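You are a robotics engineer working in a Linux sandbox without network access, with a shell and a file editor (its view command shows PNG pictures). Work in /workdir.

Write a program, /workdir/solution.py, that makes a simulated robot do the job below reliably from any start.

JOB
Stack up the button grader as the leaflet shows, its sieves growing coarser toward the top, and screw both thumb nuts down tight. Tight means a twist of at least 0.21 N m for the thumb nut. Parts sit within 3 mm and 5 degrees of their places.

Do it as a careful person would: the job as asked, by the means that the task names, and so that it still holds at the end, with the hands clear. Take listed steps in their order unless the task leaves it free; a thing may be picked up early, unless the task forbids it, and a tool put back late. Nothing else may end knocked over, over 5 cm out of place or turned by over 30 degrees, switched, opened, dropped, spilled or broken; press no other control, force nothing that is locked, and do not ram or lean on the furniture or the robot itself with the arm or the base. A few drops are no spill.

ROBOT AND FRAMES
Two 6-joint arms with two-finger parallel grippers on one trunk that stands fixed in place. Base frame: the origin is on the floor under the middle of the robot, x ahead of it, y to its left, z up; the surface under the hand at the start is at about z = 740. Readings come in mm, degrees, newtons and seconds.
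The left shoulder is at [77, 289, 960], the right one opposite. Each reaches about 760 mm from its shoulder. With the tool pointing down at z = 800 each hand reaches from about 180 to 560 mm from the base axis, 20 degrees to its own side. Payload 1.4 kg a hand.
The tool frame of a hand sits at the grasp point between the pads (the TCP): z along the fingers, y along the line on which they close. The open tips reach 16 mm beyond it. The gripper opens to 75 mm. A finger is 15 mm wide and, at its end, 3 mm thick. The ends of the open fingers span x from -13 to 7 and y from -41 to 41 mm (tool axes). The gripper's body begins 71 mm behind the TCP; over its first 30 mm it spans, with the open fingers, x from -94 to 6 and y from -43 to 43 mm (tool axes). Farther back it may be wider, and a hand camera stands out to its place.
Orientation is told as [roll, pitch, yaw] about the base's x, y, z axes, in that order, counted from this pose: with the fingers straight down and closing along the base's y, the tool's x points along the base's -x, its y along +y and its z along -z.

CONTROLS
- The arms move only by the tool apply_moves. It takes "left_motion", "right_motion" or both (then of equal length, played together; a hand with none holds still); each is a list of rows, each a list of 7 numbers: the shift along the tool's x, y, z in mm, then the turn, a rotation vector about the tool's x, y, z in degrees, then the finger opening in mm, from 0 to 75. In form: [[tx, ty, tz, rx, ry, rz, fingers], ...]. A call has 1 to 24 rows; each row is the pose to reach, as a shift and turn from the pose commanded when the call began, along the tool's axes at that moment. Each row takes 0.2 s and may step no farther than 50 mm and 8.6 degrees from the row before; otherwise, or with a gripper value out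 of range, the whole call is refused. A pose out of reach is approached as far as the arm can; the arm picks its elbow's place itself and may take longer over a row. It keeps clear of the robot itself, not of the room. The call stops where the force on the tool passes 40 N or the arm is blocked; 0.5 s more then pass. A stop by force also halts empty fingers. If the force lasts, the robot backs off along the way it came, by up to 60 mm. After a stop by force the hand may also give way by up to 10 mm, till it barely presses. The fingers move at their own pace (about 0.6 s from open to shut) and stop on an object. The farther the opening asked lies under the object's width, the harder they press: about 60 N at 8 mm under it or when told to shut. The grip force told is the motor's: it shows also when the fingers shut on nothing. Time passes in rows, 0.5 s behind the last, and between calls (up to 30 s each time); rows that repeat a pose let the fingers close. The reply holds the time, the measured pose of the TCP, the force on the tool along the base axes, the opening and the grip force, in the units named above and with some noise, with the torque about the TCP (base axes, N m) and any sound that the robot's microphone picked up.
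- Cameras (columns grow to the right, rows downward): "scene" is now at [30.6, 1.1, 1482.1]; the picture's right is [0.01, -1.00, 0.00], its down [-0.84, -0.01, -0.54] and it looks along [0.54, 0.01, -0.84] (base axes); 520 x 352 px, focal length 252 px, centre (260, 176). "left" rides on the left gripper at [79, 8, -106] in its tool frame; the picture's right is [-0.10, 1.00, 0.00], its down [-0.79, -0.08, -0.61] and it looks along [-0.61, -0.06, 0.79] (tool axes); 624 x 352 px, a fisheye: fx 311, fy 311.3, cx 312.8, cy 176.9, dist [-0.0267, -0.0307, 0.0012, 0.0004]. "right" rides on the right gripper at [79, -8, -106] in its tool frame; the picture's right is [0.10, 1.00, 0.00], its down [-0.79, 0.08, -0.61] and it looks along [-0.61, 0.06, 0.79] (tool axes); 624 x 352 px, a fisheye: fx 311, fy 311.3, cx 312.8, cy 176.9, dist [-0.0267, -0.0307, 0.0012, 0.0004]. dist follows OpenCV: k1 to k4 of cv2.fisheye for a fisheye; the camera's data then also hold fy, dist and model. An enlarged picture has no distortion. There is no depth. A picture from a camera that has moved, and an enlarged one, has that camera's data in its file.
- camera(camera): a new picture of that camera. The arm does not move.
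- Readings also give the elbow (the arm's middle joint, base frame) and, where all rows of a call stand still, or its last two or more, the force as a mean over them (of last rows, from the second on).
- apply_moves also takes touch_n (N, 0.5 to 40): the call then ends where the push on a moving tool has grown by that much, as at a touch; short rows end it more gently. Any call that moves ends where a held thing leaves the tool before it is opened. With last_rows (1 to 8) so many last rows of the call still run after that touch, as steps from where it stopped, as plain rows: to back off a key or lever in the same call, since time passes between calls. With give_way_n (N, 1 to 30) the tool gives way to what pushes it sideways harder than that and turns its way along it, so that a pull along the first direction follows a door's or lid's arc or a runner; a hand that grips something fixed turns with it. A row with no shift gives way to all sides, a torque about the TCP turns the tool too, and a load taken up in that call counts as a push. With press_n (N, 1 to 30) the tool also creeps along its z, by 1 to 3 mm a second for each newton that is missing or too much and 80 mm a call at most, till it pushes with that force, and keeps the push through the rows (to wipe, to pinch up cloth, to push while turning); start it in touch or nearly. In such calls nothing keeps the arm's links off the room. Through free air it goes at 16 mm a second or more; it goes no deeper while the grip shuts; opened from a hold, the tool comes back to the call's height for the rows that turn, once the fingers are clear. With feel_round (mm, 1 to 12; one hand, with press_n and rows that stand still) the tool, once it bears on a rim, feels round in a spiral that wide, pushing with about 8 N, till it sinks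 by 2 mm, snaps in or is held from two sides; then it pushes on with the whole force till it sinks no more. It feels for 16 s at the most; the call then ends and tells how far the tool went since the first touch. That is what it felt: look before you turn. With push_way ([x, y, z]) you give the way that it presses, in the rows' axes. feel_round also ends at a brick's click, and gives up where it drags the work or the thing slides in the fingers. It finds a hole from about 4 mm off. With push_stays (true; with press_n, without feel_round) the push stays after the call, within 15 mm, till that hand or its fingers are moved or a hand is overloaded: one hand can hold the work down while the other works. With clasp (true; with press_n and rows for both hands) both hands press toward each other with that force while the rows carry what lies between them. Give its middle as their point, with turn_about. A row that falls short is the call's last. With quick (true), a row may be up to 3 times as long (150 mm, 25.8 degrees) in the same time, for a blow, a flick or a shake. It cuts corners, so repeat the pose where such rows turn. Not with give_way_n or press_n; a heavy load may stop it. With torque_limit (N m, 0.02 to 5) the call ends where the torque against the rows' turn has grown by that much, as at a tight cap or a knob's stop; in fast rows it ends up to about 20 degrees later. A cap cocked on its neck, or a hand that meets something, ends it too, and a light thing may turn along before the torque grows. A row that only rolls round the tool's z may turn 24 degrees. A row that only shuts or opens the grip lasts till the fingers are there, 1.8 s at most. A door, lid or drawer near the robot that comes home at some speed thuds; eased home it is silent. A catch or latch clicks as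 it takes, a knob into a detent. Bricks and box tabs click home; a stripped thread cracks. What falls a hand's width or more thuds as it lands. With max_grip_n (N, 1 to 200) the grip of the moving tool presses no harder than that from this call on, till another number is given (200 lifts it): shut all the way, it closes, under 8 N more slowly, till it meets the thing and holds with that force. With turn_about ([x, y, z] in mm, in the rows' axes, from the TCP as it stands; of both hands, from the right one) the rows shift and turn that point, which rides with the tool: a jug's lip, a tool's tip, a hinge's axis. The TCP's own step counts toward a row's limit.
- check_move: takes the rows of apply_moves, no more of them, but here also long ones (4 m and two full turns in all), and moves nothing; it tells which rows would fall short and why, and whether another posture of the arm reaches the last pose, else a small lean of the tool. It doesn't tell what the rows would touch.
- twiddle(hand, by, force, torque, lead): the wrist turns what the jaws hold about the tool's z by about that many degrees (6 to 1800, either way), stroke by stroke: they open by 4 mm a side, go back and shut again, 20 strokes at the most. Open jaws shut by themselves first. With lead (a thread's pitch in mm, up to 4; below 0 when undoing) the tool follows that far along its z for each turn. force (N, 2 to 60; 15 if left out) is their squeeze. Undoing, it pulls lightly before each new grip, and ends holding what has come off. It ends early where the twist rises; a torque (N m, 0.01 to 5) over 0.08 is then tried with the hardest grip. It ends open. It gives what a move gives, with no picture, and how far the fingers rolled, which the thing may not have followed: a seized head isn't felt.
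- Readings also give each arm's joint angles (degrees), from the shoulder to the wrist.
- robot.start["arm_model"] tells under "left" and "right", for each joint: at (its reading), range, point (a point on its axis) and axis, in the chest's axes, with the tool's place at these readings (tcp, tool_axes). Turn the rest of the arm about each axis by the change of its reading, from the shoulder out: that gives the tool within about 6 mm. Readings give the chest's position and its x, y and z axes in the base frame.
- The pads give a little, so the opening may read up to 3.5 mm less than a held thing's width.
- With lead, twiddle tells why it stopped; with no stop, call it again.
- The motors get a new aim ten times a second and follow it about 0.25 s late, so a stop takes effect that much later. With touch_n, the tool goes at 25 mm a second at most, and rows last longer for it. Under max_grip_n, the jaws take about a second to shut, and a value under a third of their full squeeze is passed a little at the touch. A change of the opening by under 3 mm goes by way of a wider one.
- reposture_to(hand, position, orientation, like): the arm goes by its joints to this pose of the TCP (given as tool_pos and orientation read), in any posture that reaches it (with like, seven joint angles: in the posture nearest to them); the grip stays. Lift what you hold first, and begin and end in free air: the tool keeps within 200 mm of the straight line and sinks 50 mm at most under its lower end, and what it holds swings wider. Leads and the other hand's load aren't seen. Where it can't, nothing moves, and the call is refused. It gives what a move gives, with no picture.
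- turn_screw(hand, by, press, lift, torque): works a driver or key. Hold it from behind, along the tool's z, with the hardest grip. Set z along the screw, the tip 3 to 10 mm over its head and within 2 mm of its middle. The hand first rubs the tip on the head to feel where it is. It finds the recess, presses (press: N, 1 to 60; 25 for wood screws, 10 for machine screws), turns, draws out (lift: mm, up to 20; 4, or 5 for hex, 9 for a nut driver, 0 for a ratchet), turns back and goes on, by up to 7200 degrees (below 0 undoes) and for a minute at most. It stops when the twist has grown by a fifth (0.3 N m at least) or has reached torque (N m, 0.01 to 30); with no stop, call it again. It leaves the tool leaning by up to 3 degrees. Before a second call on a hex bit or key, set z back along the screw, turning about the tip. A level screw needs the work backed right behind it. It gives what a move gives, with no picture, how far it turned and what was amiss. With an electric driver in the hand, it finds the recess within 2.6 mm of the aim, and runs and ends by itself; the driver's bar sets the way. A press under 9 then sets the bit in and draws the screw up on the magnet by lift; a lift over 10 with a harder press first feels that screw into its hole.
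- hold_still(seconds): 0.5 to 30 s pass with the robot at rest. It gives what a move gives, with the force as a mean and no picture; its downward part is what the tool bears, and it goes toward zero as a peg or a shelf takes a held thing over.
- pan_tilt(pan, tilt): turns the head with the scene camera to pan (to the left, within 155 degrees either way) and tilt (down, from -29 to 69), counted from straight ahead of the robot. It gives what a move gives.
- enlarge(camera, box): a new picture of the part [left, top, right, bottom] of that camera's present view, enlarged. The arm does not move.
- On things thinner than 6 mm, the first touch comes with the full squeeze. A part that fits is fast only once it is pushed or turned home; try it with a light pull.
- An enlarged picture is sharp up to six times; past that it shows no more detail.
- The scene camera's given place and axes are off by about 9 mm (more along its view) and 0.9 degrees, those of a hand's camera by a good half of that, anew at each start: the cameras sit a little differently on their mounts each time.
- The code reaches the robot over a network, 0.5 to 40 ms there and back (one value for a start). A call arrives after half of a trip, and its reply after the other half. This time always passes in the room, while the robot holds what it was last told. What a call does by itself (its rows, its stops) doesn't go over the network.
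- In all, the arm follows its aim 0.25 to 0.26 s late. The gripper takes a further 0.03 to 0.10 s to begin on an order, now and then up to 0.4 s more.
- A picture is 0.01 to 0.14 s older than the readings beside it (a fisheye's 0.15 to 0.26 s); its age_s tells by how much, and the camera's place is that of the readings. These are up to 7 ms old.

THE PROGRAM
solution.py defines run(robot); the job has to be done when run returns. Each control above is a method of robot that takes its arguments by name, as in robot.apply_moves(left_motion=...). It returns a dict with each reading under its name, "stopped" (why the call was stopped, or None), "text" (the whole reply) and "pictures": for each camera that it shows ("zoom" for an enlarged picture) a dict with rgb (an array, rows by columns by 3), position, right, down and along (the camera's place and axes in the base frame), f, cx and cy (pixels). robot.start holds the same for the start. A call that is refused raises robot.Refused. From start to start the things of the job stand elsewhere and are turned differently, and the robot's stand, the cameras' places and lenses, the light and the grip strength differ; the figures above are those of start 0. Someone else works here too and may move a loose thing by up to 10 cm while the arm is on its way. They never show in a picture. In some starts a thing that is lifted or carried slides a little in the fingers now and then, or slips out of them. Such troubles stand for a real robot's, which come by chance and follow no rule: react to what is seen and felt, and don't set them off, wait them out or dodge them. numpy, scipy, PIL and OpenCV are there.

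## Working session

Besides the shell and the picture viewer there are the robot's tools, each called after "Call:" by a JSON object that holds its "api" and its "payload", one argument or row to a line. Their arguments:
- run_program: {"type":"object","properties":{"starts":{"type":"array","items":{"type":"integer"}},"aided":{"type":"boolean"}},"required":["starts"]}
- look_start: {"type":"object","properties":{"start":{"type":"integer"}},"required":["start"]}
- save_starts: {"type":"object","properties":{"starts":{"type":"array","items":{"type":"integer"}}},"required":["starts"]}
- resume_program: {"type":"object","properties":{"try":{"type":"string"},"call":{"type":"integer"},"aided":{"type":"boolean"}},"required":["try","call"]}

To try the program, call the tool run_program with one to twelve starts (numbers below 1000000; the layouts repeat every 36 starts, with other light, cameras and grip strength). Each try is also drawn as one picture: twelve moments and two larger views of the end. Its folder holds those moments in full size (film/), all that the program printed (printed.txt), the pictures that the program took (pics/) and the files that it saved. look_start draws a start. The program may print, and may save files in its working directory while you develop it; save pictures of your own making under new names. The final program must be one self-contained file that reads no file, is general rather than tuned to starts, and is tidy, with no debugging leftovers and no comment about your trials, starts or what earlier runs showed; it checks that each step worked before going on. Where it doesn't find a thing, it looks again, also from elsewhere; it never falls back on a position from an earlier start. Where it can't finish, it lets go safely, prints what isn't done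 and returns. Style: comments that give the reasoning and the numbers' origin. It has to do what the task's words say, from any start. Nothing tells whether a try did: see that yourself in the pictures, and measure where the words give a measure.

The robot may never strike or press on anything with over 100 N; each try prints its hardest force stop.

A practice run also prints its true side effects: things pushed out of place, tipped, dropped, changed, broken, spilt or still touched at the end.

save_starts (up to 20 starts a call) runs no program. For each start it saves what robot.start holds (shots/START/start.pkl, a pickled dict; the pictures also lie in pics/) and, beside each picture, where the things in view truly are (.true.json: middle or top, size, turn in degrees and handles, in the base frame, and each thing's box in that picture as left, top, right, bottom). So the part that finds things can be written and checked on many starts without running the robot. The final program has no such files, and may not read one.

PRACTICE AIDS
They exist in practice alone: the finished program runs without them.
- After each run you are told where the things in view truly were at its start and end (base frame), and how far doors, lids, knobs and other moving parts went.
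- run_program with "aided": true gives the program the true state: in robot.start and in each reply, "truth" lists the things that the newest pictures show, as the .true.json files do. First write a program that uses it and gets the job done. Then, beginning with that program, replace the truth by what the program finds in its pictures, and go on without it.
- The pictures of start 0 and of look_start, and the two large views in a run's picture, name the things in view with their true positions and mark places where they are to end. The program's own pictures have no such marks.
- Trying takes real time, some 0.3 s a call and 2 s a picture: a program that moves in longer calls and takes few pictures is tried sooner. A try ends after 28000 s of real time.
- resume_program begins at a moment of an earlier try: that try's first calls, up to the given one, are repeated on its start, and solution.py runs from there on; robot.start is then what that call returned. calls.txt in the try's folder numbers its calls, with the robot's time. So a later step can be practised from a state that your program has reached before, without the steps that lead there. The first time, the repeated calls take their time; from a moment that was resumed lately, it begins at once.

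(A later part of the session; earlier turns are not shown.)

```bash
cd /workdir/dev/src; cat 45_room.py 47_plan.py
```

```text
# ---------------------------------------------------------------------------------- planning

HEADINGS = np.arange(-120, 121, 8.0)
PITCHES = (0, 10, 20, 28, 35, 41, 46, 50)   # by 57 degrees the hand camera meets the table
FOREIGN_HEIGHT = 75     # allowed for whatever lies beside the work; clothes stand 65 mm high
TIPS = 12               # so many balls of hand_balls are fingertips
# The robot keeps clear of the shelf that it stands on and of its arms' feet. These blocks cover
# the poses that check_move refuses, with 10 mm to spare for the errors of the readings.
STAND = [block((0, 170), (-500, 500), (700, 854)), block((0, 125), (240, 360), (700, 960)),
         block((0, 125), (-360, -240), (700, 960))]

# A way to take or leave a part: `hold` is the tool's pose in the part's axes, `heading` the yaw
# of those axes. The hand comes down `rise` mm, and with each of them it moves out by `slant`.
Grip = namedtuple('Grip', 'cost arm hold heading rise slant')
NO_GRIP = Grip(np.inf, None, None, 0, 0, 0)


def cheapest(grips):
    return min(grips, key=lambda grip: grip.cost, default=NO_GRIP)


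def hand_balls(opening, camera_side):
    """Balls (x, y, z, radius) that fill the hand, from the task's figures, pictures and touch."""
    def pair(x, y, z, radius):
        return [(x, side * (opening / 2 + y), z, radius) for side in (1, -1)]
    fingers = [(3.5, 1.5, 13, 3), (-3, 1.5, 11, 3), (2, 3, -2, 4), (-8, 3, -2, 4),
               (1, 5, -16, 5.5), (-14, 4, -16, 5.5), (-2, 9, -33, 9), (-22, 7, -33, 9),
               (-5, 13, -55, 13), (-28, 10, -55, 13), (-45, 8, -60, 10)]
    plate = [(x, y, -86, 17) for x in (-78, -55, -32, -9) for y in (-27, 0, 27)] + [(-88, 0, -77, 8)]
    wrist = [(-44, 0, -125, 36), (-44, 0, -168, 45)]
    camera = [(86, 18 * camera_side, -120, 16), (86, -2 * camera_side, -120, 16),
              (80, 8 * camera_side, -108, 12), (50, 4 * camera_side, -125, 14), (15, 0, -130, 14)]
    return np.array([ball for finger in fingers for ball in pair(*finger)] + plate + wrist + camera)


def load_balls(shape, in_hand):
    """Balls along the outside of a held part, in tool axes."""
    if shape is BAR:
        centres, radius = [(x, y, 6) for x in np.linspace(-77, 77, 13) for y in (-10, 10)], 7
    elif shape.radius > 20:
        centres, radius = [(45 * math.cos(a), 45 * math.sin(a), z)
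                           for a in np.radians(range(0, 360, 15)) for z in (6, 25)], 6
    else:
        centres, radius = [(0, 0, shape.height / 2)], shape.radius
    return np.c_[carry(in_hand, centres), [radius] * len(centres)]


def placed(tools, balls):
    return balls_at(carry(tools, balls[:, :3]), balls[:, 3])


def hold_pose(handling, pitch, side=1):
    """The tool's pose in a part's axes. The middle of the pads lies at x = 1.5."""
    axes = aimed(0, pitch)
    return pose([0, side * handling.aside, handling.height] - axes @ [1.5, 0, handling.depth], axes)


def opening_for(handling, hold):
    """Fingers that come down askew have to be wider apart."""
    return handling.width + handling.play + handling.width * abs(hold[0, 1])


def holds(shape, rough):
    """All the holds on a part, each with a cost: leaning fingers meet more and see less.

    A fallen part is turned up by leaning the hand from 50 degrees one way to 40 the other way.
    Rough holds are only good for bringing a part closer: the bar is taken askew, a fallen part
    from either end, anything else by the very fingertips and as high up as may be.
    """
    handling = shape.handling
    found = [((pitch / 45) ** 2, hold_pose(handling, pitch, side))
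             for pitch in PITCHES for side in ((1, -1) if handling.aside else (1,))]
    if isinstance(shape, Fallen):
        found = found + [(cost, spin(180) @ hold) for cost, hold in found] if rough else found[-1:]
    elif rough and shape is BAR:
        found += [(2 + abs(askew) / 8, spin(askew) @ hold_pose(handling, pitch))
                  for askew in (12, -12, 21, -21, 30, -30) for pitch in (41, 48)]
    elif rough and not handling.aside:
        tips = handling._replace(depth=13, height=handling.height + 2)
        found += [(pitch / 4 - 10, hold_pose(tips, pitch)) for pitch in (50, 53, 56)]
    return found


def eased(hold):
    """On the table a part may be let go a little askew, since the hand can lean only so far."""
    pitch = -math.degrees(math.asin(hold[2, 0]))
    return hold @ pose(axes=turn([0, pitch - np.clip(pitch, -36, 56), 0]))


def faced(place, headings):
    """A level part's pose at that place, for each heading."""
    return np.array([pose(place[:3, 3]) @ spin(heading) for heading in headings])


def backed(tools, rise, slant):
    """Where the hand is on its way to a goal, at some height. The last 30 mm are upright."""
    return pose(-slant * max(0, rise - 30)) @ raised(tools, rise)


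class Room:
    """Knows what is in a hand's way, and chooses grips and routes that keep clear of it."""

    def __init__(self, parts, arms):
        self.parts, self.arms, self.base = parts, arms, parts[0]
        self.foreign = np.full(GRID.shape[:2], 999.0)
        self.floor = np.ones(GRID.shape[:2], bool)
        self.shunned = []       # arms and their goals, where a mishap has happened

    def map(self, eyes):
        """All that is neither wood nor a part is foreign, save the drop in front of the table."""
        ours = np.any([footprint(part, spread=True) < 12 for part in self.parts if part.known], 0)
        other = cv2.morphologyEx(np.uint8(~eyes.clear & ~ours), cv2.MORPH_OPEN, np.ones((9, 9)))
        wood = cv2.morphologyEx(np.uint8(eyes.table & (eyes.clear | ours)), cv2.MORPH_OPEN,
                                np.ones((15, 15)))
        front = np.median(wood.argmax(0)[wood.any(0)]).astype(int)
        self.floor = eyes.table & (other == 0)
        self.floor[:front], other[:front + 10] = False, 0
        self.foreign = CELL * cv2.distanceTransform(1 - other, cv2.DIST_L2, 5)

    def gaps(self, balls, skip=(), table=True):
        """The room that the tightest ball has to the table, the robot's stand and the parts."""
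        centres, radii = balls[..., :3], balls[..., 3]
        gaps = centres[..., 2] - TABLE if table else np.full(radii.shape, 999.0)
        near = centres[..., 0] < 200 + radii
        for solid in STAND:
            gaps[near] = np.minimum(gaps[near], solid.distance(centres[near]))
        for part in self.parts:
            if part.known and part not in skip and not isinstance(part.parent, Gripper):
                local = carry(inverse(part.pose()), centres)
                near = ((length(local[..., :2]) < part.shape.radius + radii + 30)
                        & (local[..., 2] < part.shape.height + radii + 30))
                for solid in part.shape.solids:
                    gaps[near] = np.minimum(gaps[near], solid.distance(local[near]))
        return (gaps - radii).min(-1)

    def foreign_gaps(self, balls):
        above = balls[..., 2] - TABLE
        if not self.base.known:     # its rods may stand anywhere
            return (above - ROD_TOP - balls[..., 3]).min(-1)
        cell = ((balls[..., :2] - GRID[0, 0]) / CELL).clip(0, np.subtract(GRID.shape[:2], 1))
        beside = self.foreign[cell[..., 0].astype(int), cell[..., 1].astype(int)]
        return (np.maximum(beside, above - FOREIGN_HEIGHT) - balls[..., 3]).min(-1)

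    def costs(self, arm, tools, opening, touched, rise, slant=0, load=np.zeros((0, 4))):
        """How awkward each pose is to reach from `rise` above; infinite if it cannot be done.

        The fingertips and the load are meant to come close to the table and the `touched` parts.
        """
        angles = arm.angles_for(tools)
        costs = arm.chain.strain(angles)
        fine = np.isfinite(costs)
        if fine.any():
            tools, balls, steps = tools[fine], hand_balls(opening, arm.side), int(rise / 12) + 2
            column = np.array([backed(tools, lift, slant) for lift in np.linspace(0, rise, steps)])
            top = arm.angles_for(column[-1])
            tips = self.gaps(placed(column, np.r_[balls[:TIPS], load]), touched, table=False).min(0)
            hand = placed(column, balls[TIPS:])
            forearm = arm.forearm(np.linspace(angles[fine], np.nan_to_num(top), steps))
            body = np.minimum(self.gaps(hand), self.gaps(forearm)).min(0)
            risk = (2 * np.exp(-tips.clip(0) / 3) + 4 * np.exp(-body.clip(0) / 6)
                    + 1.5 * (self.foreign_gaps(hand[0]) < 5) + arm.chain.strain(top) / 3)
            for goal in (goal for culprit, goal in self.shunned if culprit is arm):
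                risk += 1.5 * np.exp(-(gap(tools, goal) ** 2 / loose(40, 20) ** 2).sum(1))
            costs[fine] += np.where((tips > 0.5) & (body > 2), risk, np.inf)
        return costs

    def best_end(self, arm, part, hold, place):
        """The cheapest way to have a part in some hold at a place, to take it or to leave it.

        Near the rods the hand has to come down past them; where the arm cannot reach that high
        above the place, it may come in slantwise from its shoulder.
        """
        handling, low = part.shape.handling, on_table(place)
        headings = yaw_of(place) + np.array(part.shape.faces) if part.shape.faces else HEADINGS
        backward = hold[2, 0] > 0.2     # then the wrist hangs far out over the table
        near = length(place[:2, 3] - self.base.pose()[:2, 3]) < (350 if backward else 150)
        rise = max(TABLE + ROD_TOP + 25 - place[2, 3] if near else 0, 60 if low else 0)
        touched = [part] + [other for other in self.parts if other.parent is self.base and not low]
        tools, best = faced(place, headings) @ hold, NO_GRIP
        for slope in (0, 0.3, 0.6) if low else (0,):
            if best.cost > 1.5:
                slant = slope * arm.outward(place)
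                load = load_balls(part.shape, inverse(hold))[:None if slope else 0]
                costs = slope + self.costs(arm, tools, opening_for(handling, hold), touched,
                                           rise, slant, load)
                best = cheapest([best, Grip(costs.min(), arm, hold, headings[costs.argmin()],
                                            rise, slant)])
        return best

    def best_grip(self, part, places, rough=False):
        """The cheapest grip that has a part at all these places, as it is at the first."""
        best = NO_GRIP
        for (cost, hold), arm in itertools.product(holds(part.shape, rough), self.arms):
            for place in places[::-1]:
                if cost < best.cost:
                    grip = self.best_end(arm, part, hold, place)
                    cost += grip.cost
            if cost < best.cost:
                best = grip._replace(cost=cost)
        return best

    def best_sweep(self, place):
        """The grip on a nut that can swing farthest about its rod, and the two ends of the swing.

        Up there the camera is clear of the table, so the fingers may lean further than usual.
        """
        best, ends, handling = NO_GRIP, None, NUT.handling
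        for arm, pitch in itertools.product(self.arms, (*PITCHES, 56, 62)):
            hold, opening = hold_pose(handling, pitch), handling.width + handling.play
            costs = self.costs(arm, faced(place, HEADINGS) @ hold, opening, self.parts, 6)
            low = high = middle = costs.argmin()
            while low > 0 and costs[low - 1] < 2:
                low -= 1
            while high + 1 < len(costs) and costs[high + 1] < 2:
                high += 1
            cost = 10 / max(high - low, 1e-9) + (pitch / 80) ** 2
            if cost < min(best.cost, 9):
                cost += self.costs(arm, faced(place, HEADINGS[[middle]]) @ hold, opening,
                                   self.parts, 30)[0]
                if cost < best.cost:
                    best, ends = Grip(cost, arm, hold, HEADINGS[middle], 30, 0), HEADINGS[[low, high]]
        return best, ends

    def route(self, arm, goal, margin=14.0):
        """Poses on the joints' straight way to a goal, the shoulder lifted to keep the margin.

        It is lifted no more than that, so that a part that slips out has less far to fall.
        """
        start, end = arm.links.angles(), arm.angles_for([goal])[0]
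        if not np.isfinite(end).all():
            raise OutOfReach(f"a pose is out of the {arm.name} arm's reach")
        balls = hand_balls(max(arm.opening, arm.width), arm.side)
        if arm.held:
            balls = np.r_[balls, load_balls(arm.held.shape, arm.held.value)]
        count = int(abs((end - start) / [2.2, 3, 3, 5, 5, 7]).max()) + 2    # some 20 mm a step
        path, lifts, shoulder = np.linspace(start, end, count), np.arange(30.0), np.eye(6)[1]
        column = path - lifts[:, None, None] * shoulder
        column = np.concatenate([placed(arm.poses_for(column), balls), arm.forearm(column)], -2)
        room = np.minimum(self.gaps(column), self.foreign_gaps(column))
        room[:, [0, -1]] = margin       # the two ends are given
        need = ((room < margin) * (lifts[:, None] + 1)).max(0)
        # Rise a step early, and then by 3 degrees, some 25 mm, a step at most.
        apart = abs(np.arange(count)[:, None] - np.arange(count))
        need = (need - 3 * (apart - 1).clip(0)).max(1).clip(0)
        path = arm.poses_for(np.maximum(path - need[:, None] * shoulder, arm.chain.limits[0] + 2))
        way = np.array([arm.pose(), *line_between(arm.pose(), path[0], 20), *path[1:-1],
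                        *line_between(path[-2], path[-1], 20), *line_between(path[-1], goal, 20)])
        room = self.gaps(placed(way, balls))
        if room.min() < min(room[0], room[-1], 5) - 3:
            raise Trouble(f'the {arm.name} hand finds no clear way')
        return way[1:]


HARD = 2.6      # seats that cost more than this are at the very end of an arm's reach
AWKWARD = 4.5   # the same for taking a part and seating it, together


def dragged(place, rod, step):
    """Where the base ends when a rod, free to spin in the fingers, is moved by a step.

    It slides along the pull and turns by the pull's moment over the square of 79 mm, which is
    the measured mean radius of its feet's friction.
    """
    for _ in range(20):
        lever = np.cross([0, 0, 1], place[:3, 0] * rod) / 79
        slide = np.linalg.solve(np.eye(3) + np.outer(lever, lever), step * [1, 1, 0] / 20)
        place = shifted(place, np.r_[slide, 0, 0, math.degrees(lever @ slide / 79)])
    return place


class Planner:
    """Looks ahead: rehearses the job in the model, and finds ways round what cannot be done."""

    def __init__(self, room):
        self.room, self.base, self.stack = room, room.base, room.parts[1:]

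    def free_seats(self, part):
        """Where on the base a part may go; collars and nuts have two seats."""
        seats = [pose([x, 0, part.level]) for x in
                 ((ROD_X, -ROD_X) if part.shape in (COLLAR, NUT) else (0,))]
        taken = [other.value[0, 3] for other in self.stack
                 if other is not part and other.shape is part.shape and other.seated]
        return [seat for seat in seats if all(abs(x - seat[0, 3]) > 20 for x in taken)]

    def fitting(self, part, place):
        """The best grip to bring a part from a place to a seat, and that seat.

        A fallen part has to be turned up first, and needs the grip for that.
        """
        if isinstance(part.shape, Fallen):
            return self.room.best_grip(part, [place]), None
        return min(((self.room.best_grip(part, [place, self.base.pose() @ seat]), seat)
                    for seat in self.free_seats(part)), key=lambda plan: plan[0].cost)

    @contextmanager
    def rehearsal(self, site, until=None):
        """For a while, imagine the base at a site and all parts before `until` on it."""
        before = [dict(vars(part)) for part in self.room.parts]
        self.base.value = site
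        for part in itertools.takewhile(lambda part: part is not until, self.stack):
            if not part.seated:
                part.parent, part.value, part.seated = self.base, self.free_seats(part)[0], True
        try:
            yield
        finally:
            for part, state in zip(self.room.parts, before):
                vars(part).update(state)

    def hardship(self, site):
        """The cost of the worst seat with the base at a site. The trays' are never the worst."""
        bar = self.stack[6]
        with self.rehearsal(site, bar):
            costs = [self.room.best_grip(bar, [site @ pose([0, 0, bar.level])]).cost]
        with self.rehearsal(site):
            for part in self.stack[-2:]:
                costs += [self.room.best_grip(part, [part.pose()]).cost + 1,
                          self.room.best_sweep(part.pose())[0].cost]
        return max(costs)

    def rod_grip(self, rod, step):
        """The best grip on a rod, with room for the hand all along a drag."""
        grips, foot, handling = [], self.base.pose() @ pose([rod, 0, 0]), BASE.handling
        for arm, pitch in itertools.product(self.room.arms, (41, 46, 52, 58)):
            hold, opening = hold_pose(handling, pitch), handling.width + handling.play
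            tools = faced(foot, HEADINGS) @ hold
            slant = 0.6 * arm.outward(foot)
            costs = self.room.costs(arm, tools, opening, [self.base], 105, slant)
            for share in (0.3, 0.6, 1):
                with self.rehearsal(dragged(self.base.pose(), rod, share * step), self.stack[0]):
                    costs += self.room.costs(arm, pose(share * step) @ tools, opening,
                                             [self.base], 0) / 3
            grips.append(Grip(costs.min(), arm, hold, HEADINGS[costs.argmin()], 105, slant))
        return cheapest(grips)

    def in_the_way(self, sites):
        """The loose parts that the base would come close to at any of these sites."""
        room = np.min([footprint(self.base, site) for site in sites], axis=0)
        return [part for part in self.stack
                if part.known and part.parent is None and room[footprint(part) < 0].min() < 12]

    def best_drag(self):
        """The rod to pull toward the robot and the step, or nothing if the base may stay."""
        site = self.base.pose()
        best, plan = self.hardship(site), None
        NOTE('hardship', best)
        if best <= HARD:
            return None
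        best = min(best, 20) + 2
        for distance, rod in itertools.product((35, 55, 75, 100, 130, 160), (ROD_X, -ROD_X)):
            step = np.array([-distance, 0, 0])
            sites = [dragged(site, rod, share * step) for share in (0.3, 0.6, 1)]
            cost = distance / 80 + 0.5 * len(self.in_the_way(sites))
            if cost + 1.5 < best and self.room.floor[footprint(self.base, sites[-1]) < 0].all():
                hardship = self.hardship(sites[-1])
                cost += hardship + 2 * (hardship > HARD)
                if cost < best and np.isfinite(self.rod_grip(rod, step).cost):
                    best, plan = cost, (rod, step, sites)
                NOTE('  drag', rod, distance, hardship, cost, best)
        return plan

    def spots(self, part, sites):
        """Free places on the table for a part, the roomiest and handiest first."""
        room = CELL * cv2.distanceTransform(np.uint8(self.room.floor), cv2.DIST_L2, 5)
        room = np.min([room, *(footprint(self.base, site) - 10 for site in sites),
                       *(footprint(other) for other in self.stack
                         if other is not part and other.known and other.parent is None)], axis=0)
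        found, bar = [], part.shape is BAR
        for yaw in (0, 45, 90, 135) if bar else (0, 75, -75) if part.shape.faces else (0,):
            along = np.outer(np.linspace(-67, 67, 7) if bar else [0], spin(yaw)[:2, 0])
            free = np.min([np.roll(room, (-offset / CELL).astype(int), (0, 1))
                           for offset in along], axis=0) - min(part.shape.radius, 16 if bar else 50)
            for spot, margin in zip(GRID[::12, ::12].reshape(-1, 2), free[::12, ::12].ravel()):
                if margin > 14:
                    cost = length((spot - [390, 0]) / [200, 500]) - min(margin, 45) / 45
                    found.append((cost, pose([*spot, TABLE]) @ spin(yaw)))
        return [place for _, place in sorted(found, key=lambda entry: entry[0])]

    def relay(self, part, sites, reach):
        """The best spot that `reach` has a grip for: grip, spot, and the cost of seating from it."""
        best, plan, tried = np.inf, (NO_GRIP, None, np.inf), []
        for place in self.spots(part, sites):
            if any(length(gap(place, other)) < 45 for other in tried):
                continue
            tried.append(place)
            grip = reach(place)
            if grip.cost < best:
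                with self.rehearsal(sites[-1], part):
                    later = min(self.fitting(part, place)[0].cost, 50)
                if grip.cost + later < best:
                    best, plan = grip.cost + later, (grip, place, later)
            if best < 1.5 + len(tried) / 3 or len(tried) == 30:
                break
        NOTE('relay', part.name, best, plan[2], len(tried), plan[0].arm and (plan[1][:2, 3], yaw_of(plan[1])))
        return plan
```

```bash
cd /workdir/dev/src; sed -n 1,330p 50_job.py
```

```text
# ----------------------------------------------------------------------------------- the job

# Poses that turn every joint both ways over the work, to learn an arm's errors from:
# (x, y and heading toward the arm's own side, pitch, finger opening).
VIEWS = ((330, 200, -5, 0, 75), (390, 90, -65, 12, 40), (400, 200, 15, 20, 15),
         (300, 110, -35, 0, 55))
LOOKOUTS = ((510, 230, -50, 22, 75), (330, 220, -70, 0, 75), (400, 300, 10, 0, 75))
SEATED = 1.9    # a part caught on a rim or a rod's tip stands at least 2.4 mm too high
# Under a push the soft wrist slides a caught part ahead by half the overshoot. To find the hole,
# the part is drawn back across it, and then round it: (ahead, aside).
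WIGGLE = ([(ahead, 0) for ahead in (1.5, 3, 1.5, 0, -1.5, -3, -4.5, -6, -7, -5, -3)]
          + [(-1 - 2 * math.cos(a), 2 * math.sin(a)) for a in np.radians(range(36, 361, 36))]
          + [(-1, 0)])
# Tight is 0.21 N m, and a reading of the twist scatters by 0.07. With three times the scatter to
# spare, this is what one reading has to show, or the mean of three.
TWIST, MEAN_TWIST = 0.44, 0.33


class Seating:
    """A hand with a part over its seat. Offsets are (ahead, aside, up) as the hand faces."""

    def __init__(self, arm, base, seat):
        self.arm, self.part, self.base, self.seat = arm, arm.held, base, seat

    def goal(self, *offset):
        return self.base.pose() @ self.seat @ pose(offset) @ inverse(self.part.value)

    def miss(self):
        return (inverse(self.base.pose() @ self.seat) @ self.part.pose())[:3, 3]

    def ease(self, aside, up):
        """Lower the part to some height over its seat; tells whether it got there."""
        self.arm.sink(self.goal(-0.5, aside, up), max(self.miss()[2] - up - 2, 1), free=False)
        NOTE('down', up, self.miss(), self.arm.reply[self.arm.name + '_wrist_force'])
        if self.miss()[2] > up + 2.6:
            self.arm.drive([self.goal(x, aside + y, up - 1) for x, y in WIGGLE], free=False)
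            NOTE('wiggled', self.miss(), self.arm.reply[self.arm.name + '_wrist_force'])
        return self.miss()[2] < up + 1.5 + SEATED

    def lower(self, aside):
        """Home by 10 mm at a time, so that a part that has caught is never pushed hard."""
        entry = self.part.shape.handling.entry
        steps = np.linspace(-1.5, entry - 5, math.ceil((entry - 3.5) / 10) + 1)[::-1]
        return all(self.ease(aside * (up == steps[0]), up) for up in steps)


class Wrench:
    """A hand at a nut that is on its rod. It turns the nut by swinging about the rod."""

    def __init__(self, nut, grip, ends):
        self.nut, self.grip, self.arm = nut, grip, grip.arm
        self.heading, (self.low, self.high) = grip.heading, ends

    def goal(self, heading):
        return faced(self.nut.pose(), [heading])[0] @ self.grip.hold

    def swing(self, heading, free=True):
        way = np.linspace(self.heading, heading, int(abs(heading - self.heading) / 7) + 2)[1:]
        self.arm.drive([self.goal(step) for step in way], free=free)
        self.heading = heading

    def stroke(self, angle, step, squeeze):
        """Grip and turn clockwise, which is down the thread; yields the moments read on the way."""
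        self.swing(self.high)
        self.arm.take(self.nut.name, NUT.handling.width, squeeze)
        count = math.ceil(angle / step)
        for _ in range(count):
            self.nut.value = raised(self.nut.value, -THREAD * angle / count / 360)
            self.swing(self.heading - angle / count, free=False)
            NOTE('  turn', self.heading, self.arm.reply[self.arm.name + '_moment'][2], NUTS())
            yield self.arm.reply[self.arm.name + '_moment'][2]

    def let_go(self):
        self.arm.grip(NUT.handling.width + NUT.handling.play)

    def leave(self):
        self.swing(self.grip.heading)
        self.arm.leave()


class Job:
    def __init__(self, robot):
        self.robot, self.belief = robot, Belief()
        self.base = Part(self.belief, 'base', BASE)
        self.stack = [Part(self.belief, *entry) for entry in STACK]
        self.parts, self.tiers, self.nuts = [self.base, *self.stack], self.stack[:6], self.stack[-2:]
        self.arms = [Arm(robot, self.belief, name) for name in ('left', 'right')]
        self.eyes, self.room = Eyes(robot, self.belief, self.parts), Room(self.parts, self.arms)
        self.eyes.grippers = [arm.hand for arm in self.arms]
        self.planner = Planner(self.room)
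        self.idle = [[], []]        # the moments read while each nut spun freely
        self.scene, self.aim, self.tight = None, None, []

    # ---- looking

    def begin(self):
        for arm in self.arms:
            arm.park()
        self.robot.pan_tilt(pan=0, tilt=60)
        picture = self.robot.camera(camera='scene')['pictures']['scene']
        self.scene = Camera(self.belief, 'scene', picture, None, camera_pose(picture),
                            [6, 6, 10, 0.7, 0.7, 0.7])
        self.survey()
        self.room.map(self.eyes)

    def search(self, sights):
        """Large parts first, and the lid before the pan, which it could be taken for."""
        for part in sorted(self.parts, key=lambda p: (p.shape is not LID, -p.shape.radius)):
            if not part.known:
                self.eyes.find(part, sights)
        NOTE('search: missing', [p.name for p in self.parts if not p.known]); TRUTH(self); LOST(self)

    def survey(self):
        """With the arms out of the way, look over the table for the parts that are not known."""
        for arm in self.arms:
            self.park(arm)
        tile = np.array(list(itertools.product((-170, 170), (-200, 200), [TABLE])))
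        sights = [self.eyes.shoot(self.scene, tile + [x, y, 0])
                  for x in (340, 620) for y in (0, -330, 330)]
        if self.eyes.table is None:
            self.eyes.map_table(sights)
        self.search(sights)

    def peer(self, arm, x, y, heading, pitch, opening):
        """A wide hand picture from above the rods."""
        arm.opening = opening
        self.travel(arm, pose([x, arm.side * y, 960], aimed(arm.side * heading, pitch)))
        arm.call('hold_still', seconds=0.5)
        corners = carry(arm.camera.pose(), [(-0.62, -0.62, 1), (0.62, 0.62, 1)])
        return self.eyes.shoot(arm.camera, corners)

    def locate(self, *parts):
        """Look for whatever is not known; the base and these parts have to be found.

        What the grader hides from the head, a free hand may see from the side.
        """
        def missing():
            return [part.name for part in (self.base, *parts) if not part.known]

        if not all(part.known for part in self.parts):
            self.survey()
        for arm, view in itertools.product(self.arms, LOOKOUTS):
            if missing() and not arm.held:
                self.search([self.peer(arm, *view)])
        if missing():
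            raise Trouble(f'the {missing()[0]} is not to be found')

    def calibrate(self, arm):
        for view in VIEWS:
            sight, saved = self.peer(arm, *view), self.belief.save()
            if self.eyes.absorb(sight, [arm.hand])[arm.hand] < GOOD_FIT:
                self.belief.restore(saved)
            self.eyes.study(sight)
        TRUTH(self)

    def look(self, arm, *parts):
        """A hand picture of some parts; it lags, so the arm rests first."""
        if 'leant on' in arm.call('hold_still', seconds=0.5)['text']:
            raise Trouble(f'the {arm.name} arm leans on something')
        if arm.held and not arm.spans(arm.held.shape.handling.width):
            raise Trouble(f'the {arm.held.name} has left the fingers')
        return self.eyes.study(self.eyes.shoot(arm.camera, self.eyes.around(parts, 20)), parts)

    def look_at_grader(self, arm, *parts):
        """Before a hand goes in among the rods: is the grader, if in view, still where it was?"""
        found = self.look(arm, self.base, *parts)
        fits = [found[part] for part in found if part is self.base or part.seated]
        self.base.known = found.get(self.base) or sum(fits) >= len(fits) / 2
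        if not self.base.known:
            raise Trouble('the base is not where it was seen')

    # ---- moving

    def travel(self, arm, goal):
        """Only one arm is ever over the table."""
        if goal is not arm.berth:
            self.park(self.arms[arm is self.arms[0]])
        arm.drive(self.room.route(arm, goal))

    def park(self, arm):
        if not arm.parked:
            self.travel(arm, arm.berth)
            arm.park()

    def come(self, grip, goal):
        """Go to where the way down to a goal begins, and note it as the way out again."""
        top, self.aim = backed(goal, grip.rise, grip.slant), (grip.arm, goal)
        self.travel(grip.arm, top)
        grip.arm.way_out = top

    # ---- taking and leaving parts

    def pick(self, part, grip):
        arm, handling = grip.arm, part.shape.handling
        NOTE('PICK', part.name, grip.cost, arm.name, round(tilt_of(grip.hold @ pose(axes=DOWN))), grip[3:])

        def grasp(height=0):
            place = part.pose()
            turned = grip.heading - yaw_of(place)
            turned = 180 * round(turned / 180) if part.shape.faces else turned
            return backed(place @ spin(turned) @ grip.hold, height, grip.slant)

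        arm.opening = opening_for(handling, grip.hold)
        self.come(grip, grasp())
        for height in (min(50, grip.rise), 24):
            arm.go(grasp(height))
            if not self.look(arm, part).get(part):
                self.eyes.dismiss(part)
                raise Trouble(f'the {part.name} is not where it was seen')
        arm.land(grasp(), 20, 2.0)
        arm.take(part.name, handling.width, handling.squeeze)
        NOTE('gripped', part.name, arm.width, arm.reply[arm.name + '_grip_force'], gap(arm.pose(), grasp())); TRUTH(self, [part])
        # The pads square the part up across the fingers; along them it stays as it stood.
        slip = (inverse(grasp()) @ arm.pose())[:3, 3] * [1, 0, 1]
        part.put(arm.hand, inverse(grip.hold @ pose(slip)),
                 [1.5 if handling.aside else 0.7, 0.5, 0.7, 1.5, 1.5, 1.5])
        arm.held = part
        arm.leave()
        seen = self.look(arm, part)
        NOTE('in hand', seen.get(part), gap(inverse(grip.hold), part.value)); TRUTH(self, [part])

    def leaving(self, arm, place):
        """The best way to leave the held part at a place."""
        hold = inverse(arm.held.value)
        return self.room.best_end(arm, arm.held, eased(hold) if on_table(place) else hold, place)

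    def release(self, arm, parent, value, sigma):
        """Open, and look whether the part stays put; gives whether it was seen."""
        part, arm.held = arm.held, None
        part.put(parent, value, sigma)
        arm.grip(part.shape.handling.width + part.shape.handling.play)
        arm.go(raised(arm.pose(), 24), 10, free=False)
        seen = self.look(arm, part).get(part)
        NOTE('released', part.name, seen, gap(value, part.value)); TRUTH(self, [part, self.base])
        arm.leave()
        return seen

    def set_down(self, arm, place):
        """Leave the held part on the table."""
        part, grip = arm.held, self.leaving(arm, place)
        if grip.arm is None:
            raise Trouble(f'the {part.name} cannot be set down as it is held')
        place = faced(place, [grip.heading])[0]
        self.come(grip, place @ grip.hold)
        arm.go(raised(place @ grip.hold, 28))
        self.look(arm, part)
        arm.sink(raised(place, -1) @ eased(inverse(part.value)), 24, free=False)
        part.known = self.release(arm, None, levelled(part.pose()), sliding(1.5, 1.5))

    def put_aside(self, arm):
        """Leave the held part wherever it is best taken again."""
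        place = self.planner.relay(arm.held, [self.base.pose()],
                                   lambda place: self.leaving(arm, place))[1]
        if place is None:
            raise Trouble(f'there is no room to put the {arm.held.name} down')
        self.set_down(arm, place)

    def relay(self, part, sites, cost=np.inf):
        """Move a part off the base's sites, if it can then be seated for well under this cost."""
        grip, place, later = self.planner.relay(
            part, sites, lambda place: self.room.best_grip(part, [part.pose(), place], rough=True))
        if max(later + 1.5, grip.cost) < cost:
            self.pick(part, grip)
            self.set_down(grip.arm, place)
            self.locate(part)

    def inspect(self, part):
        """From above a nut looks much the same whichever way it lies; from the side it does not."""
        part.shape = part.shape.upright
        grip = cheapest(self.room.best_end(arm, part, hold_pose(part.shape.handling, 41), part.pose())
                        for arm in self.arms)
        grip = grip if grip.arm else self.room.best_grip(part, [part.pose()], rough=True)
        if grip.arm is None:
            self.eyes.dismiss(part)
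            raise Trouble(f'no hand can reach the {part.name}')
        arm, goal = grip.arm, faced(part.pose(), [grip.heading])[0] @ grip.hold
        arm.opening = opening_for(part.shape.handling, grip.hold)
        self.come(grip, goal)
        arm.go(raised(goal, 30))
        arm.call('hold_still', seconds=0.5)
        sight = self.eyes.shoot(arm.camera, self.eyes.around([part], 20))
        self.eyes.settle(part, [(part.pose(), sight)])
        TRUTH(self, [part])
        arm.leave()
        if not part.known:
            self.eyes.dismiss(part)
            raise Trouble(f'the {part.name} is not where it was seen')

    def stand_up(self, part):
        """Find a part and, if it has fallen over, turn it up by a quarter turn at a time."""
        for _ in range(6):
            self.locate(part)
            if part.maybe_fallen:
                self.inspect(part)
            part.maybe_fallen = isinstance(part.shape, Fallen)
            if not part.maybe_fallen:
                return
            grip, fallen = self.planner.fitting(part, part.pose())[0], part.shape
            if grip.cost > AWKWARD:
                self.relay(part, [self.base.pose()], grip.cost)
                grip = self.planner.fitting(part, part.pose())[0]
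            if grip.arm and part.shape is fallen:
                self.pick(part, grip)
                part.shape = fallen.upper
                part.put(grip.arm.hand, part.value @ fallen.lie @ inverse(fallen.upper.lie), SLIDE)
                self.put_aside(grip.arm)
        raise Trouble(f'the {part.name} cannot be stood up')

    def look_at_stack(self, arm, *parts):
        """After a touch: each tier has play in the one below, so they may all have shifted."""
        for tier in self.tiers:
            if tier.seated:
                tier.loosen(sliding(0.7, 0), keep=0.7)
        return self.look(arm, *parts)

    def enter(self, seating, below):
        """Line the held part up by two looks and lower it; if it catches, try a little aside."""
        arm, part, entry = seating.arm, seating.part, seating.part.shape.handling.entry
        for aside in (0, 0, 1.5, -1.5):
            arm.go(seating.goal(0, 0, entry + 20))
            seen = self.look(arm, part, below)
            NOTE('seen', SEEN(seen), seating.miss()); TRUTH(self, [self.base, part, below])
            arm.land(seating.goal(0, aside, entry + 6), 12, 1.3)
            seen = self.look(arm, part, below)
            NOTE('seen', SEEN(seen), seating.miss()); TRUTH(self, [self.base, part, below])
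            lowered = seating.lower(aside)
            self.look_at_stack(arm, part, below)
            NOTE('down seen', seating.miss()); TRUTH(self, [self.base, part, below])
```

```bash
cd /workdir/dev/src; sed -n 331,700p 50_job.py; cat ../harness.py
```

```text
            if lowered and seating.miss()[2] < SEATED:
                return
        raise Trouble(f'the {part.name} does not go into its seat')

    def straighten(self, seating, below):
        """Pressing a tier home shears the stack by the play of all its joints, up to 4 mm.

        So the tier is eased off its seat again, and with it the stack is drawn back upright.
        """
        aim = np.zeros(2)
        for _ in range(4):
            if length(seating.miss()[:2]) > 1.2:
                aim -= seating.miss()[:2] / 2
                seating.arm.go(seating.goal(*aim, 0.7), free=False)
                self.look_at_stack(seating.arm, seating.part, below)
                NOTE('straightened', aim, seating.miss()); TRUTH(self, [self.base, seating.part, below])

    def set_in(self, arm, seat):
        """Bring the held part over its seat on the base, set it in and leave it there."""
        part, grip = arm.held, self.leaving(arm, self.base.pose() @ seat)
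        NOTE('place heading', grip.heading, grip.cost)
        if grip.arm is None:
            raise Trouble(f'the {part.name} cannot be seated as it is held')
        seat = seat @ spin(grip.heading - yaw_of(self.base.pose() @ seat))
        seating = Seating(arm, self.base, seat)
        below = max((other for other in self.stack if other.seated), default=self.base,
                    key=lambda other: other.level - length(other.value[:2, 3] - seat[:2, 3]))
        self.come(grip, seating.goal(0, 0, 0))
        self.look_at_grader(arm, part)
        self.enter(seating, below)
        if part in self.tiers:
            self.straighten(seating, below)
        play = [1, 1, 0] if part in self.tiers else 0       # the rods centre all other parts
        seen = self.release(arm, self.base, seat @ pose(play * seating.miss()),
                            [0.6, 0.6, 1.0, 1.2, 1.2, 0.5])
        miss = seating.miss()
        NOTE('SEATED', part.name, miss, OFFSETS(self))
        # A nut is fast on its thread by now; whether it comes down is watched later on.
        if seen and part.shape is not NUT and (miss[2] > SEATED + 0.5 or length(miss[:2]) > 2.5):
            raise Trouble(f'the {part.name} does not sit right')
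        part.put(self.base, seat @ pose(play * miss),
                 [0.4, 0.4, 0.4 if part.shape is NUT else 0.1, 0.1, 0.1, 0.3])
        part.seated = True

    def fit(self, part):
        """Bring a part to its seat from wherever it is."""
        self.stand_up(part)
        holder = next((arm for arm in self.arms if arm.held is part), None)
        if holder:
            seat = min(self.planner.free_seats(part),
                       key=lambda seat: self.leaving(holder, self.base.pose() @ seat).cost)
            return self.set_in(holder, seat)
        grip, seat = self.planner.fitting(part, part.pose())
        if grip.cost > 2 * AWKWARD:
            self.relay(part, [self.base.pose()], grip.cost)
            grip, seat = self.planner.fitting(part, part.pose())
        if grip.arm is None:
            self.eyes.dismiss(part)
            raise Trouble(f'no hand can bring the {part.name} to its seat')
        self.pick(part, grip)
        self.set_in(grip.arm, seat)

    # ---- making room

    def drag(self, rod, step):
        """Slide the bare base over the table by a rod."""
        grip, handling = self.planner.rod_grip(rod, step), BASE.handling
        NOTE('DRAG', rod, step, grip.cost, grip.arm and (grip.arm.name, round(tilt_of(grip.hold @ pose(axes=DOWN))), grip[3:]))
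        if grip.arm is None:
            raise Trouble('no hand can take the base by its rod')
        arm = grip.arm

        def grasp(height=0):
            foot = faced(self.base.pose() @ pose([rod, 0, 0]), [grip.heading])[0]
            return backed(foot @ grip.hold, height, grip.slant)

        arm.opening = handling.width + handling.play
        self.come(grip, grasp())
        self.look_at_grader(arm)
        arm.go(grasp(30))
        self.look(arm, self.base)
        arm.land(grasp(), 24, 2.5)
        arm.take('rod', handling.width, handling.squeeze)
        start, self.base.known = arm.pose(), False
        # The base takes some 5 N to slide, and the arm would trail by 15 mm for that.
        arm.drive([shifted(start, share * step) for share in np.linspace(0, 1, 24)],
                  force=5 * unit(step), free=False)
        NOTE('dragged', gap(start, arm.pose()), arm.reply[arm.name + '_wrist_force'], NUTS())
        arm.go(arm.pose(), free=False)
        arm.way_out = backed(arm.pose(), grip.rise, grip.slant)
        arm.grip(handling.width + handling.play)
        arm.leave()

    def prepare(self, drags=2):
        """While the base is still bare, mend all that would be out of reach later on."""
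        for part in self.stack:
            self.stand_up(part)
        drag = self.planner.best_drag() if drags else None
        sites = [self.base.pose(), *(drag[2] if drag else [])]
        for part in self.planner.in_the_way(sites) if drag else []:
            self.relay(part, sites)
        for part in self.stack:
            with self.planner.rehearsal(sites[-1], part):
                cost = self.planner.fitting(part, part.pose())[0].cost
            NOTE('rehearsed', part.name, cost)
            if cost > AWKWARD:
                self.relay(part, sites, cost)
        if drag:
            self.drag(*drag[:2])
            self.prepare(drags - 1)

    # ---- the nuts

    def clearance(self, nut):
        """How far a nut still stands above its collar."""
        collar = min((part for part in self.stack if part.shape is COLLAR),
                     key=lambda part: length(part.value[:3, 3] - nut.value[:3, 3]))
        return nut.value[2, 3] - collar.value[2, 3] - COLLAR.height

    def watch(self, wrench):
        """The strokes may have nudged the base, and the pads may have slipped on the nut."""
        self.base.loosen(sliding(0.4, 0.25))
        wrench.nut.loosen([0, 0, 0.12, 0, 0, 0])
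        before = self.clearance(wrench.nut)
        seen = self.look(wrench.arm, wrench.nut)
        NOTE('watch', SEEN(seen), before, self.clearance(wrench.nut)); TRUTH(self, [wrench.nut, self.base])

    def reach(self, nut):
        """Bring an open hand round a nut that is on its rod."""
        self.locate()
        grip, ends = self.room.best_sweep(nut.pose())
        NOTE('SWEEP', grip.cost, grip.arm and (grip.arm.name, round(tilt_of(grip.hold @ pose(axes=DOWN))), grip[3:]), ends)
        if grip.arm is None:
            raise Trouble('no hand can turn a thumb nut where it is')
        wrench = Wrench(nut, grip, ends)
        grip.arm.opening = NUT.handling.width + NUT.handling.play
        self.come(grip, wrench.goal(grip.heading))
        self.look_at_grader(grip.arm, nut)
        grip.arm.sink(wrench.goal(grip.heading), 24)
        self.watch(wrench)
        return wrench

    def run_down(self, nut):
        """Spin a nut down till it is half a millimetre above its collar, and no farther.

        The rods stand outside the lid's rim, so a nut that is tightened alone tips the bar over
        that rim and lifts its other end seven times as far.
        """
        wrench, turned = self.reach(nut), 0
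        for _ in range(90):
            angle = min(wrench.high - wrench.low, (self.clearance(nut) - 0.5) / THREAD * 360)
            if angle < 15:
                return wrench.leave()
            self.idle[self.nuts.index(nut)] += wrench.stroke(angle, 50, 20)
            wrench.let_go()
            turned += angle
            if turned > 280:
                wrench.swing(wrench.grip.heading)
                self.watch(wrench)
                turned = 0
        raise Trouble('a thumb nut does not come down its thread')

    def wring(self, wrench, swing):
        """One firm stroke in small steps, which ends as soon as the nut is tight.

        What the arm read while it spun the nut freely is its own friction, and does not count.
        """
        idle, twists = max(0.1, np.median(self.idle[self.nuts.index(wrench.nut)] or [0])), []
        for moment in wrench.stroke(swing, 8, 45):
            twists.append(moment - idle)
            if twists[-1] >= TWIST or sum(twists[-3:]) >= 3 * MEAN_TWIST:
                self.tight.append(wrench.nut)
                break
        wrench.arm.go(wrench.arm.pose(), free=False)    # the wrist has wound up by some degrees
        wrench.let_go()
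        NOTE('TWIST', np.array(twists[-3:]), 'idle', idle, self.clearance(wrench.nut))

    def tighten(self):
        """Turn the nuts by turns, a third of a turn at a time, till both are tight.

        Tightening one nut only ever adds to the load on the other.
        """
        for nut in self.nuts * 8:
            if nut not in self.tight:
                wrench = self.reach(nut)
                swing = min(wrench.high - wrench.low, 120)
                for _ in range(round(120 / swing)):
                    if nut not in self.tight:
                        self.wring(wrench, swing)
                wrench.leave()
        if len(self.tight) < 2:
            raise Trouble('a thumb nut does not get tight')

    # ---- the whole

    def recover(self, keep):
        """After a mishap: get the hands free, and unless told to keep it, put down any load."""
        for arm in self.arms:
            part = arm.held
            if part and not arm.spans(part.shape.handling.width):
                arm.held, part.known = None, False
                part.put(None, levelled(part.pose()), np.zeros(6))
            if not arm.held and arm.opening == 0:
                arm.grip(min(75, max(arm.width, 15) + 14))
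            arm.leave()
            if arm.held and (part.maybe_fallen or not keep):
                self.locate()
                self.put_aside(arm)

    def persist(self, step, *arguments):
        """Do a step, and after a mishap do it again from whatever state that has left.

        If mishaps go on, the part is taken anew, and the base is measured anew.
        """
        self.room.shunned = []
        for attempt in range(7):
            try:
                if attempt:
                    self.recover(keep=attempt % 2)
                if attempt in (2, 5):
                    self.base.known = False
                return step(*arguments)
            except (Trouble, self.robot.Refused) as mishap:
                print(f'Mishap: {mishap}.')
                self.room.shunned += [self.aim] if self.aim else []
                NOTE('TROUBLE', mishap); CHECKPOINT(self)
        raise Trouble('the same step has failed seven times')

    def do(self):
        if self.scene is None:
            self.persist(self.begin)
            for arm in self.arms:
                self.persist(self.calibrate, arm)
            CHECKPOINT(self)
        if not self.stack[0].seated:
            self.persist(self.prepare)
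        for part in self.stack:
            if not part.seated:
                CHECKPOINT(self)
                self.persist(self.fit, part)
            if part.shape is NUT and self.clearance(part) > 1:
                self.persist(self.run_down, part)
        CHECKPOINT(self)
        self.persist(self.tighten)

    def withdraw(self):
        """Whatever has happened, leave nothing in the hands and the hands beside the table."""
        for _ in range(3):
            with suppress(Trouble, self.robot.Refused):
                self.recover(keep=False)
                for arm in self.arms:
                    self.park(arm)
                return

    def undone(self):
        """What is not done, with a last look from the head at whether the stack stands."""
        faults = [f'the {part.name} is not in place' for part in self.stack if not part.seated]
        faults += ['a thumb nut is not tight' for nut in self.nuts if nut not in self.tight]
        if not faults:
            found = self.eyes.study(self.eyes.shoot(self.scene, self.eyes.around([self.base], 10)))
            NOTE('last look', SEEN(found))
            if sum(found.values()) < len(found) / 2:
                faults.append('the grader does not look as it should')
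        return faults


def run(robot):
    job = JOB(robot)
    try:
        job.do()
    except Trouble as trouble:
        print(f'Giving up: {trouble}.')
    finally:
        job.withdraw()
    faults = job.undone()
    print(f"Not done: {'; '.join(faults)}." if faults else 'The grader is stacked up and tight.')


# ============================== development harness (never part of the final program)
import os, pickle, time, traceback, sys
np.set_printoptions(precision=2, suppress=True, linewidth=200)
class H: pass
H.n = 0; H.log = []; H.truth = None; H.pic = 0; H.out = None; H.t = 0; H.job = None; H.dir = '.'
def NOTE(*a):
    if H.out is None: H.out = open(H.dir + '/notes.txt', 'w')
    print(f'[{H.n} {H.t:.0f}s]', *[round(float(x), 2) if isinstance(x, (float, np.floating)) else x for x in a], file=H.out, flush=True)
TN = {'base': 'grader base', 'lid': 'grader lid'}
def TRUTH(job, only=None):
    if not H.truth: return
    out = []
    for p in job.parts:
        if not p.known or (only and p not in only): continue
        c = carry(p.pose(), [[0, 0, p.shape.height / 2]])[0]
        ts = [t for t in H.truth if t['name'] == TN.get(p.name, p.name)]
        if not ts: continue
        t = min(ts, key=lambda t: length(np.array(t['centre']) - c)); d = c - t['centre']
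        out.append(f"{p.name[:4]}({d[0]:.1f},{d[1]:.1f},{d[2]:.1f}" + (f" t{t['tilt']}" if t.get('tilt') else '') + ')')
    NOTE('  err', ' '.join(out))
def SEEN(d): return ' '.join(p.name[:4] + ('' if v else '!') for p, v in d.items())
def OFFSETS(job):
    T = {t['name']: np.array(t['centre'][:2]) for t in H.truth or []}
    return ' '.join(f"{p.name[:2]}{T[TN.get(p.name, p.name)] - T['grader base']}" for p in job.tiers if p.parent is job.base and TN.get(p.name, p.name) in T and 'grader base' in T)
def LIES(fits):
    best = {}
    for sc, sh, _ in fits: k = round(tilt_of(sh.lie)); best[k] = max(best.get(k, 0), round(float(sc), 2))
    return best
def OWN(m, seat): return np.r_[m[:3] @ seat[:3, :3], m[3:] @ seat[:3, :3]]
def LOST(job):
    for n in {TN.get(p.name, p.name) for p in job.parts if not p.known}:
        NOTE('  lost', n, [(t['centre'], t.get('tilt'), t.get('yaw')) for t in H.truth or [] if t['name'] == n])
def NUTS():
    if not H.truth: return ''
    return ' '.join(f"{t['name'][:3]}({t['centre'][0]:.0f},{t['centre'][1]:.0f},{t['centre'][2]:.0f} y{t['yaw']:.0f} t{t['tilt']})" for t in H.truth if t['name'] in ('thumb nut', 'collar', 'grader base') and t['centre'][2] > 800)
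class Spy:
    def __init__(s, robot): s.r = robot; s.start = robot.start; s.Refused = robot.Refused
    def __getattr__(s, name):
        if name.startswith('__') or name == 'r': raise AttributeError(name)
        def f(**k):
            try: r = getattr(s.r, name)(**k)
            except s.r.Refused as e:
                NOTE('REFUSED', name, e); H.log.append((name, k, str(e))); raise
            H.n += 1; H.t = r.get('t', H.t)
            if r.get('truth'): H.truth = r['truth']
            if 'pictures' in r and r['pictures']:
                H.rgb = list(r['pictures'].values())[0]['rgb']; H.pic += 1
            for ln in r.get('text', '').split('\n'):
                if name not in ('enlarge', 'camera') and not ln.startswith(('t:', 'left_', 'right_', 'chest', 'head pan', 'left joints', 'right joints', 'stops so far')) and ln.strip(): NOTE('  TEXT', ln[:300])
            H.log.append((name, k, r)); return r
        return f
import io, base64, zlib
RESUME = None
def _consts():
    c = {'BASE': BASE, 'LID': LID, 'BAR': BAR, 'COLLAR': COLLAR, 'NUT': NUT}
    c.update({f'F{s.colour}{k}': s for u in FALLEN.values() for k, s in enumerate(u)})
    c.update({f'T{k}': e[1] for k, e in enumerate(STACK[:5])}); return c
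def ENCODE(job):
    ids = {id(v): k for k, v in _consts().items()}
    for a in job.arms:
        if hasattr(a, 'reply'): a.reply = {k: v for k, v in a.reply.items() if k != 'pictures'}
    seen = {}
    def enc(o):
        if isinstance(o, Spy): return ('@', 'robot')
        if id(o) in ids: return ('@', ids[id(o)])
        if isinstance(o, (list, tuple)): return ('L' if isinstance(o, list) else 'T', [enc(x) for x in o]) if o is not job.parts else ('P', 0)
        if globals().get(type(o).__name__) is type(o) and hasattr(o, '__dict__'):
            if id(o) in seen: return ('R', id(o))
            seen[id(o)] = 1
            return ('O', id(o), type(o).__name__, {k: enc(v) for k, v in o.__dict__.items()})
        return ('V', o)
    return enc(job), [id(p) for p in job.parts], H.n, H.pic
def CHECKPOINT(job):
    data = ENCODE(job)
    open(f'{H.dir}/ck_{H.n}.bin', 'wb').write(zlib.compress(pickle.dumps(data))); NOTE('CHECKPOINT', H.n)
def JOB(robot):
    if not RESUME: return Job(robot)
    return DECODE(pickle.loads(zlib.decompress(base64.b64decode(RESUME))), robot)
def DECODE(blob, robot):
    data, pids, H.n0, H.pic = blob
    objs, parts, c = {}, [], dict(_consts(), robot=robot)
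    def dec(e):
        k = e[0]
        if k == '@': return c[e[1]]
        if k == 'P': return parts
        if k in 'LT': return (list if k == 'L' else tuple)(dec(x) for x in e[1])
        if k == 'R': return objs[e[1]]
        if k == 'O':
            o = objs[e[1]] = object.__new__(globals()[e[2]])
            for n, v in e[3].items(): o.__dict__[n] = dec(v)
            return o
        return e[1]
    job = dec(data); parts += [objs[i] for i in pids]
    for p in parts: vars(p).setdefault('maybe_fallen', False)
    vars(job.eyes).setdefault("credit", np.ones(GRID.shape[:2]))
    for p in parts: vars(p).setdefault("dismissed", False)
    for a in job.arms: a.hand.shape = gripper(max(a.width, 0.))
    H.n = H.n0
    return job
_absorb = Eyes.absorb
def absorb(self, sight, things, *a):
    sc = _absorb(self, sight, things, *a)
    sight.count = getattr(sight, 'count', 0) + 1
    NOTE(f'  fit p{H.pic}.{sight.count} {sight.camera.name} f={sight.focal:.0f}', ' '.join(f"{getattr(t, 'name', 'hand')[:4]}={v:.2f}" for t, v in sc.items()))
    im = np.clip(sight.image, 0, 255).astype(np.uint8)[..., ::-1].copy()
    for l in self.outlines(sight, things):
        if not len(l.pixels): continue
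        l.search(l.fine)
        for u, b, t, o in zip(l.pixels, l.border, l.trust, l.offsets):
            cv2.circle(im, (int(u[0] * 16), int(u[1] * 16)), 20, ((0, 255, 0) if b else (255, 255, 0)) if t > 0 and abs(o) < .7 * l.fine else (0, 0, 255), -1, cv2.LINE_AA, 4)
    os.makedirs(H.dir + '/fit', exist_ok=True); cv2.imwrite(f'{H.dir}/fit/{H.pic}.{sight.count}.jpg', im)
    return sc
Eyes.absorb = absorb
_run = run
def run(robot):
    t0 = time.process_time()
    try: _run(Spy(robot))
    except Exception: NOTE(traceback.format_exc()); print(traceback.format_exc()[-600:])
    finally:
        NOTE('cpu', time.process_time() - t0, 'pictures', H.pic)
        if H.dir == '.': pickle.dump((robot.start, H.log), open('log.pkl', 'wb'))
```

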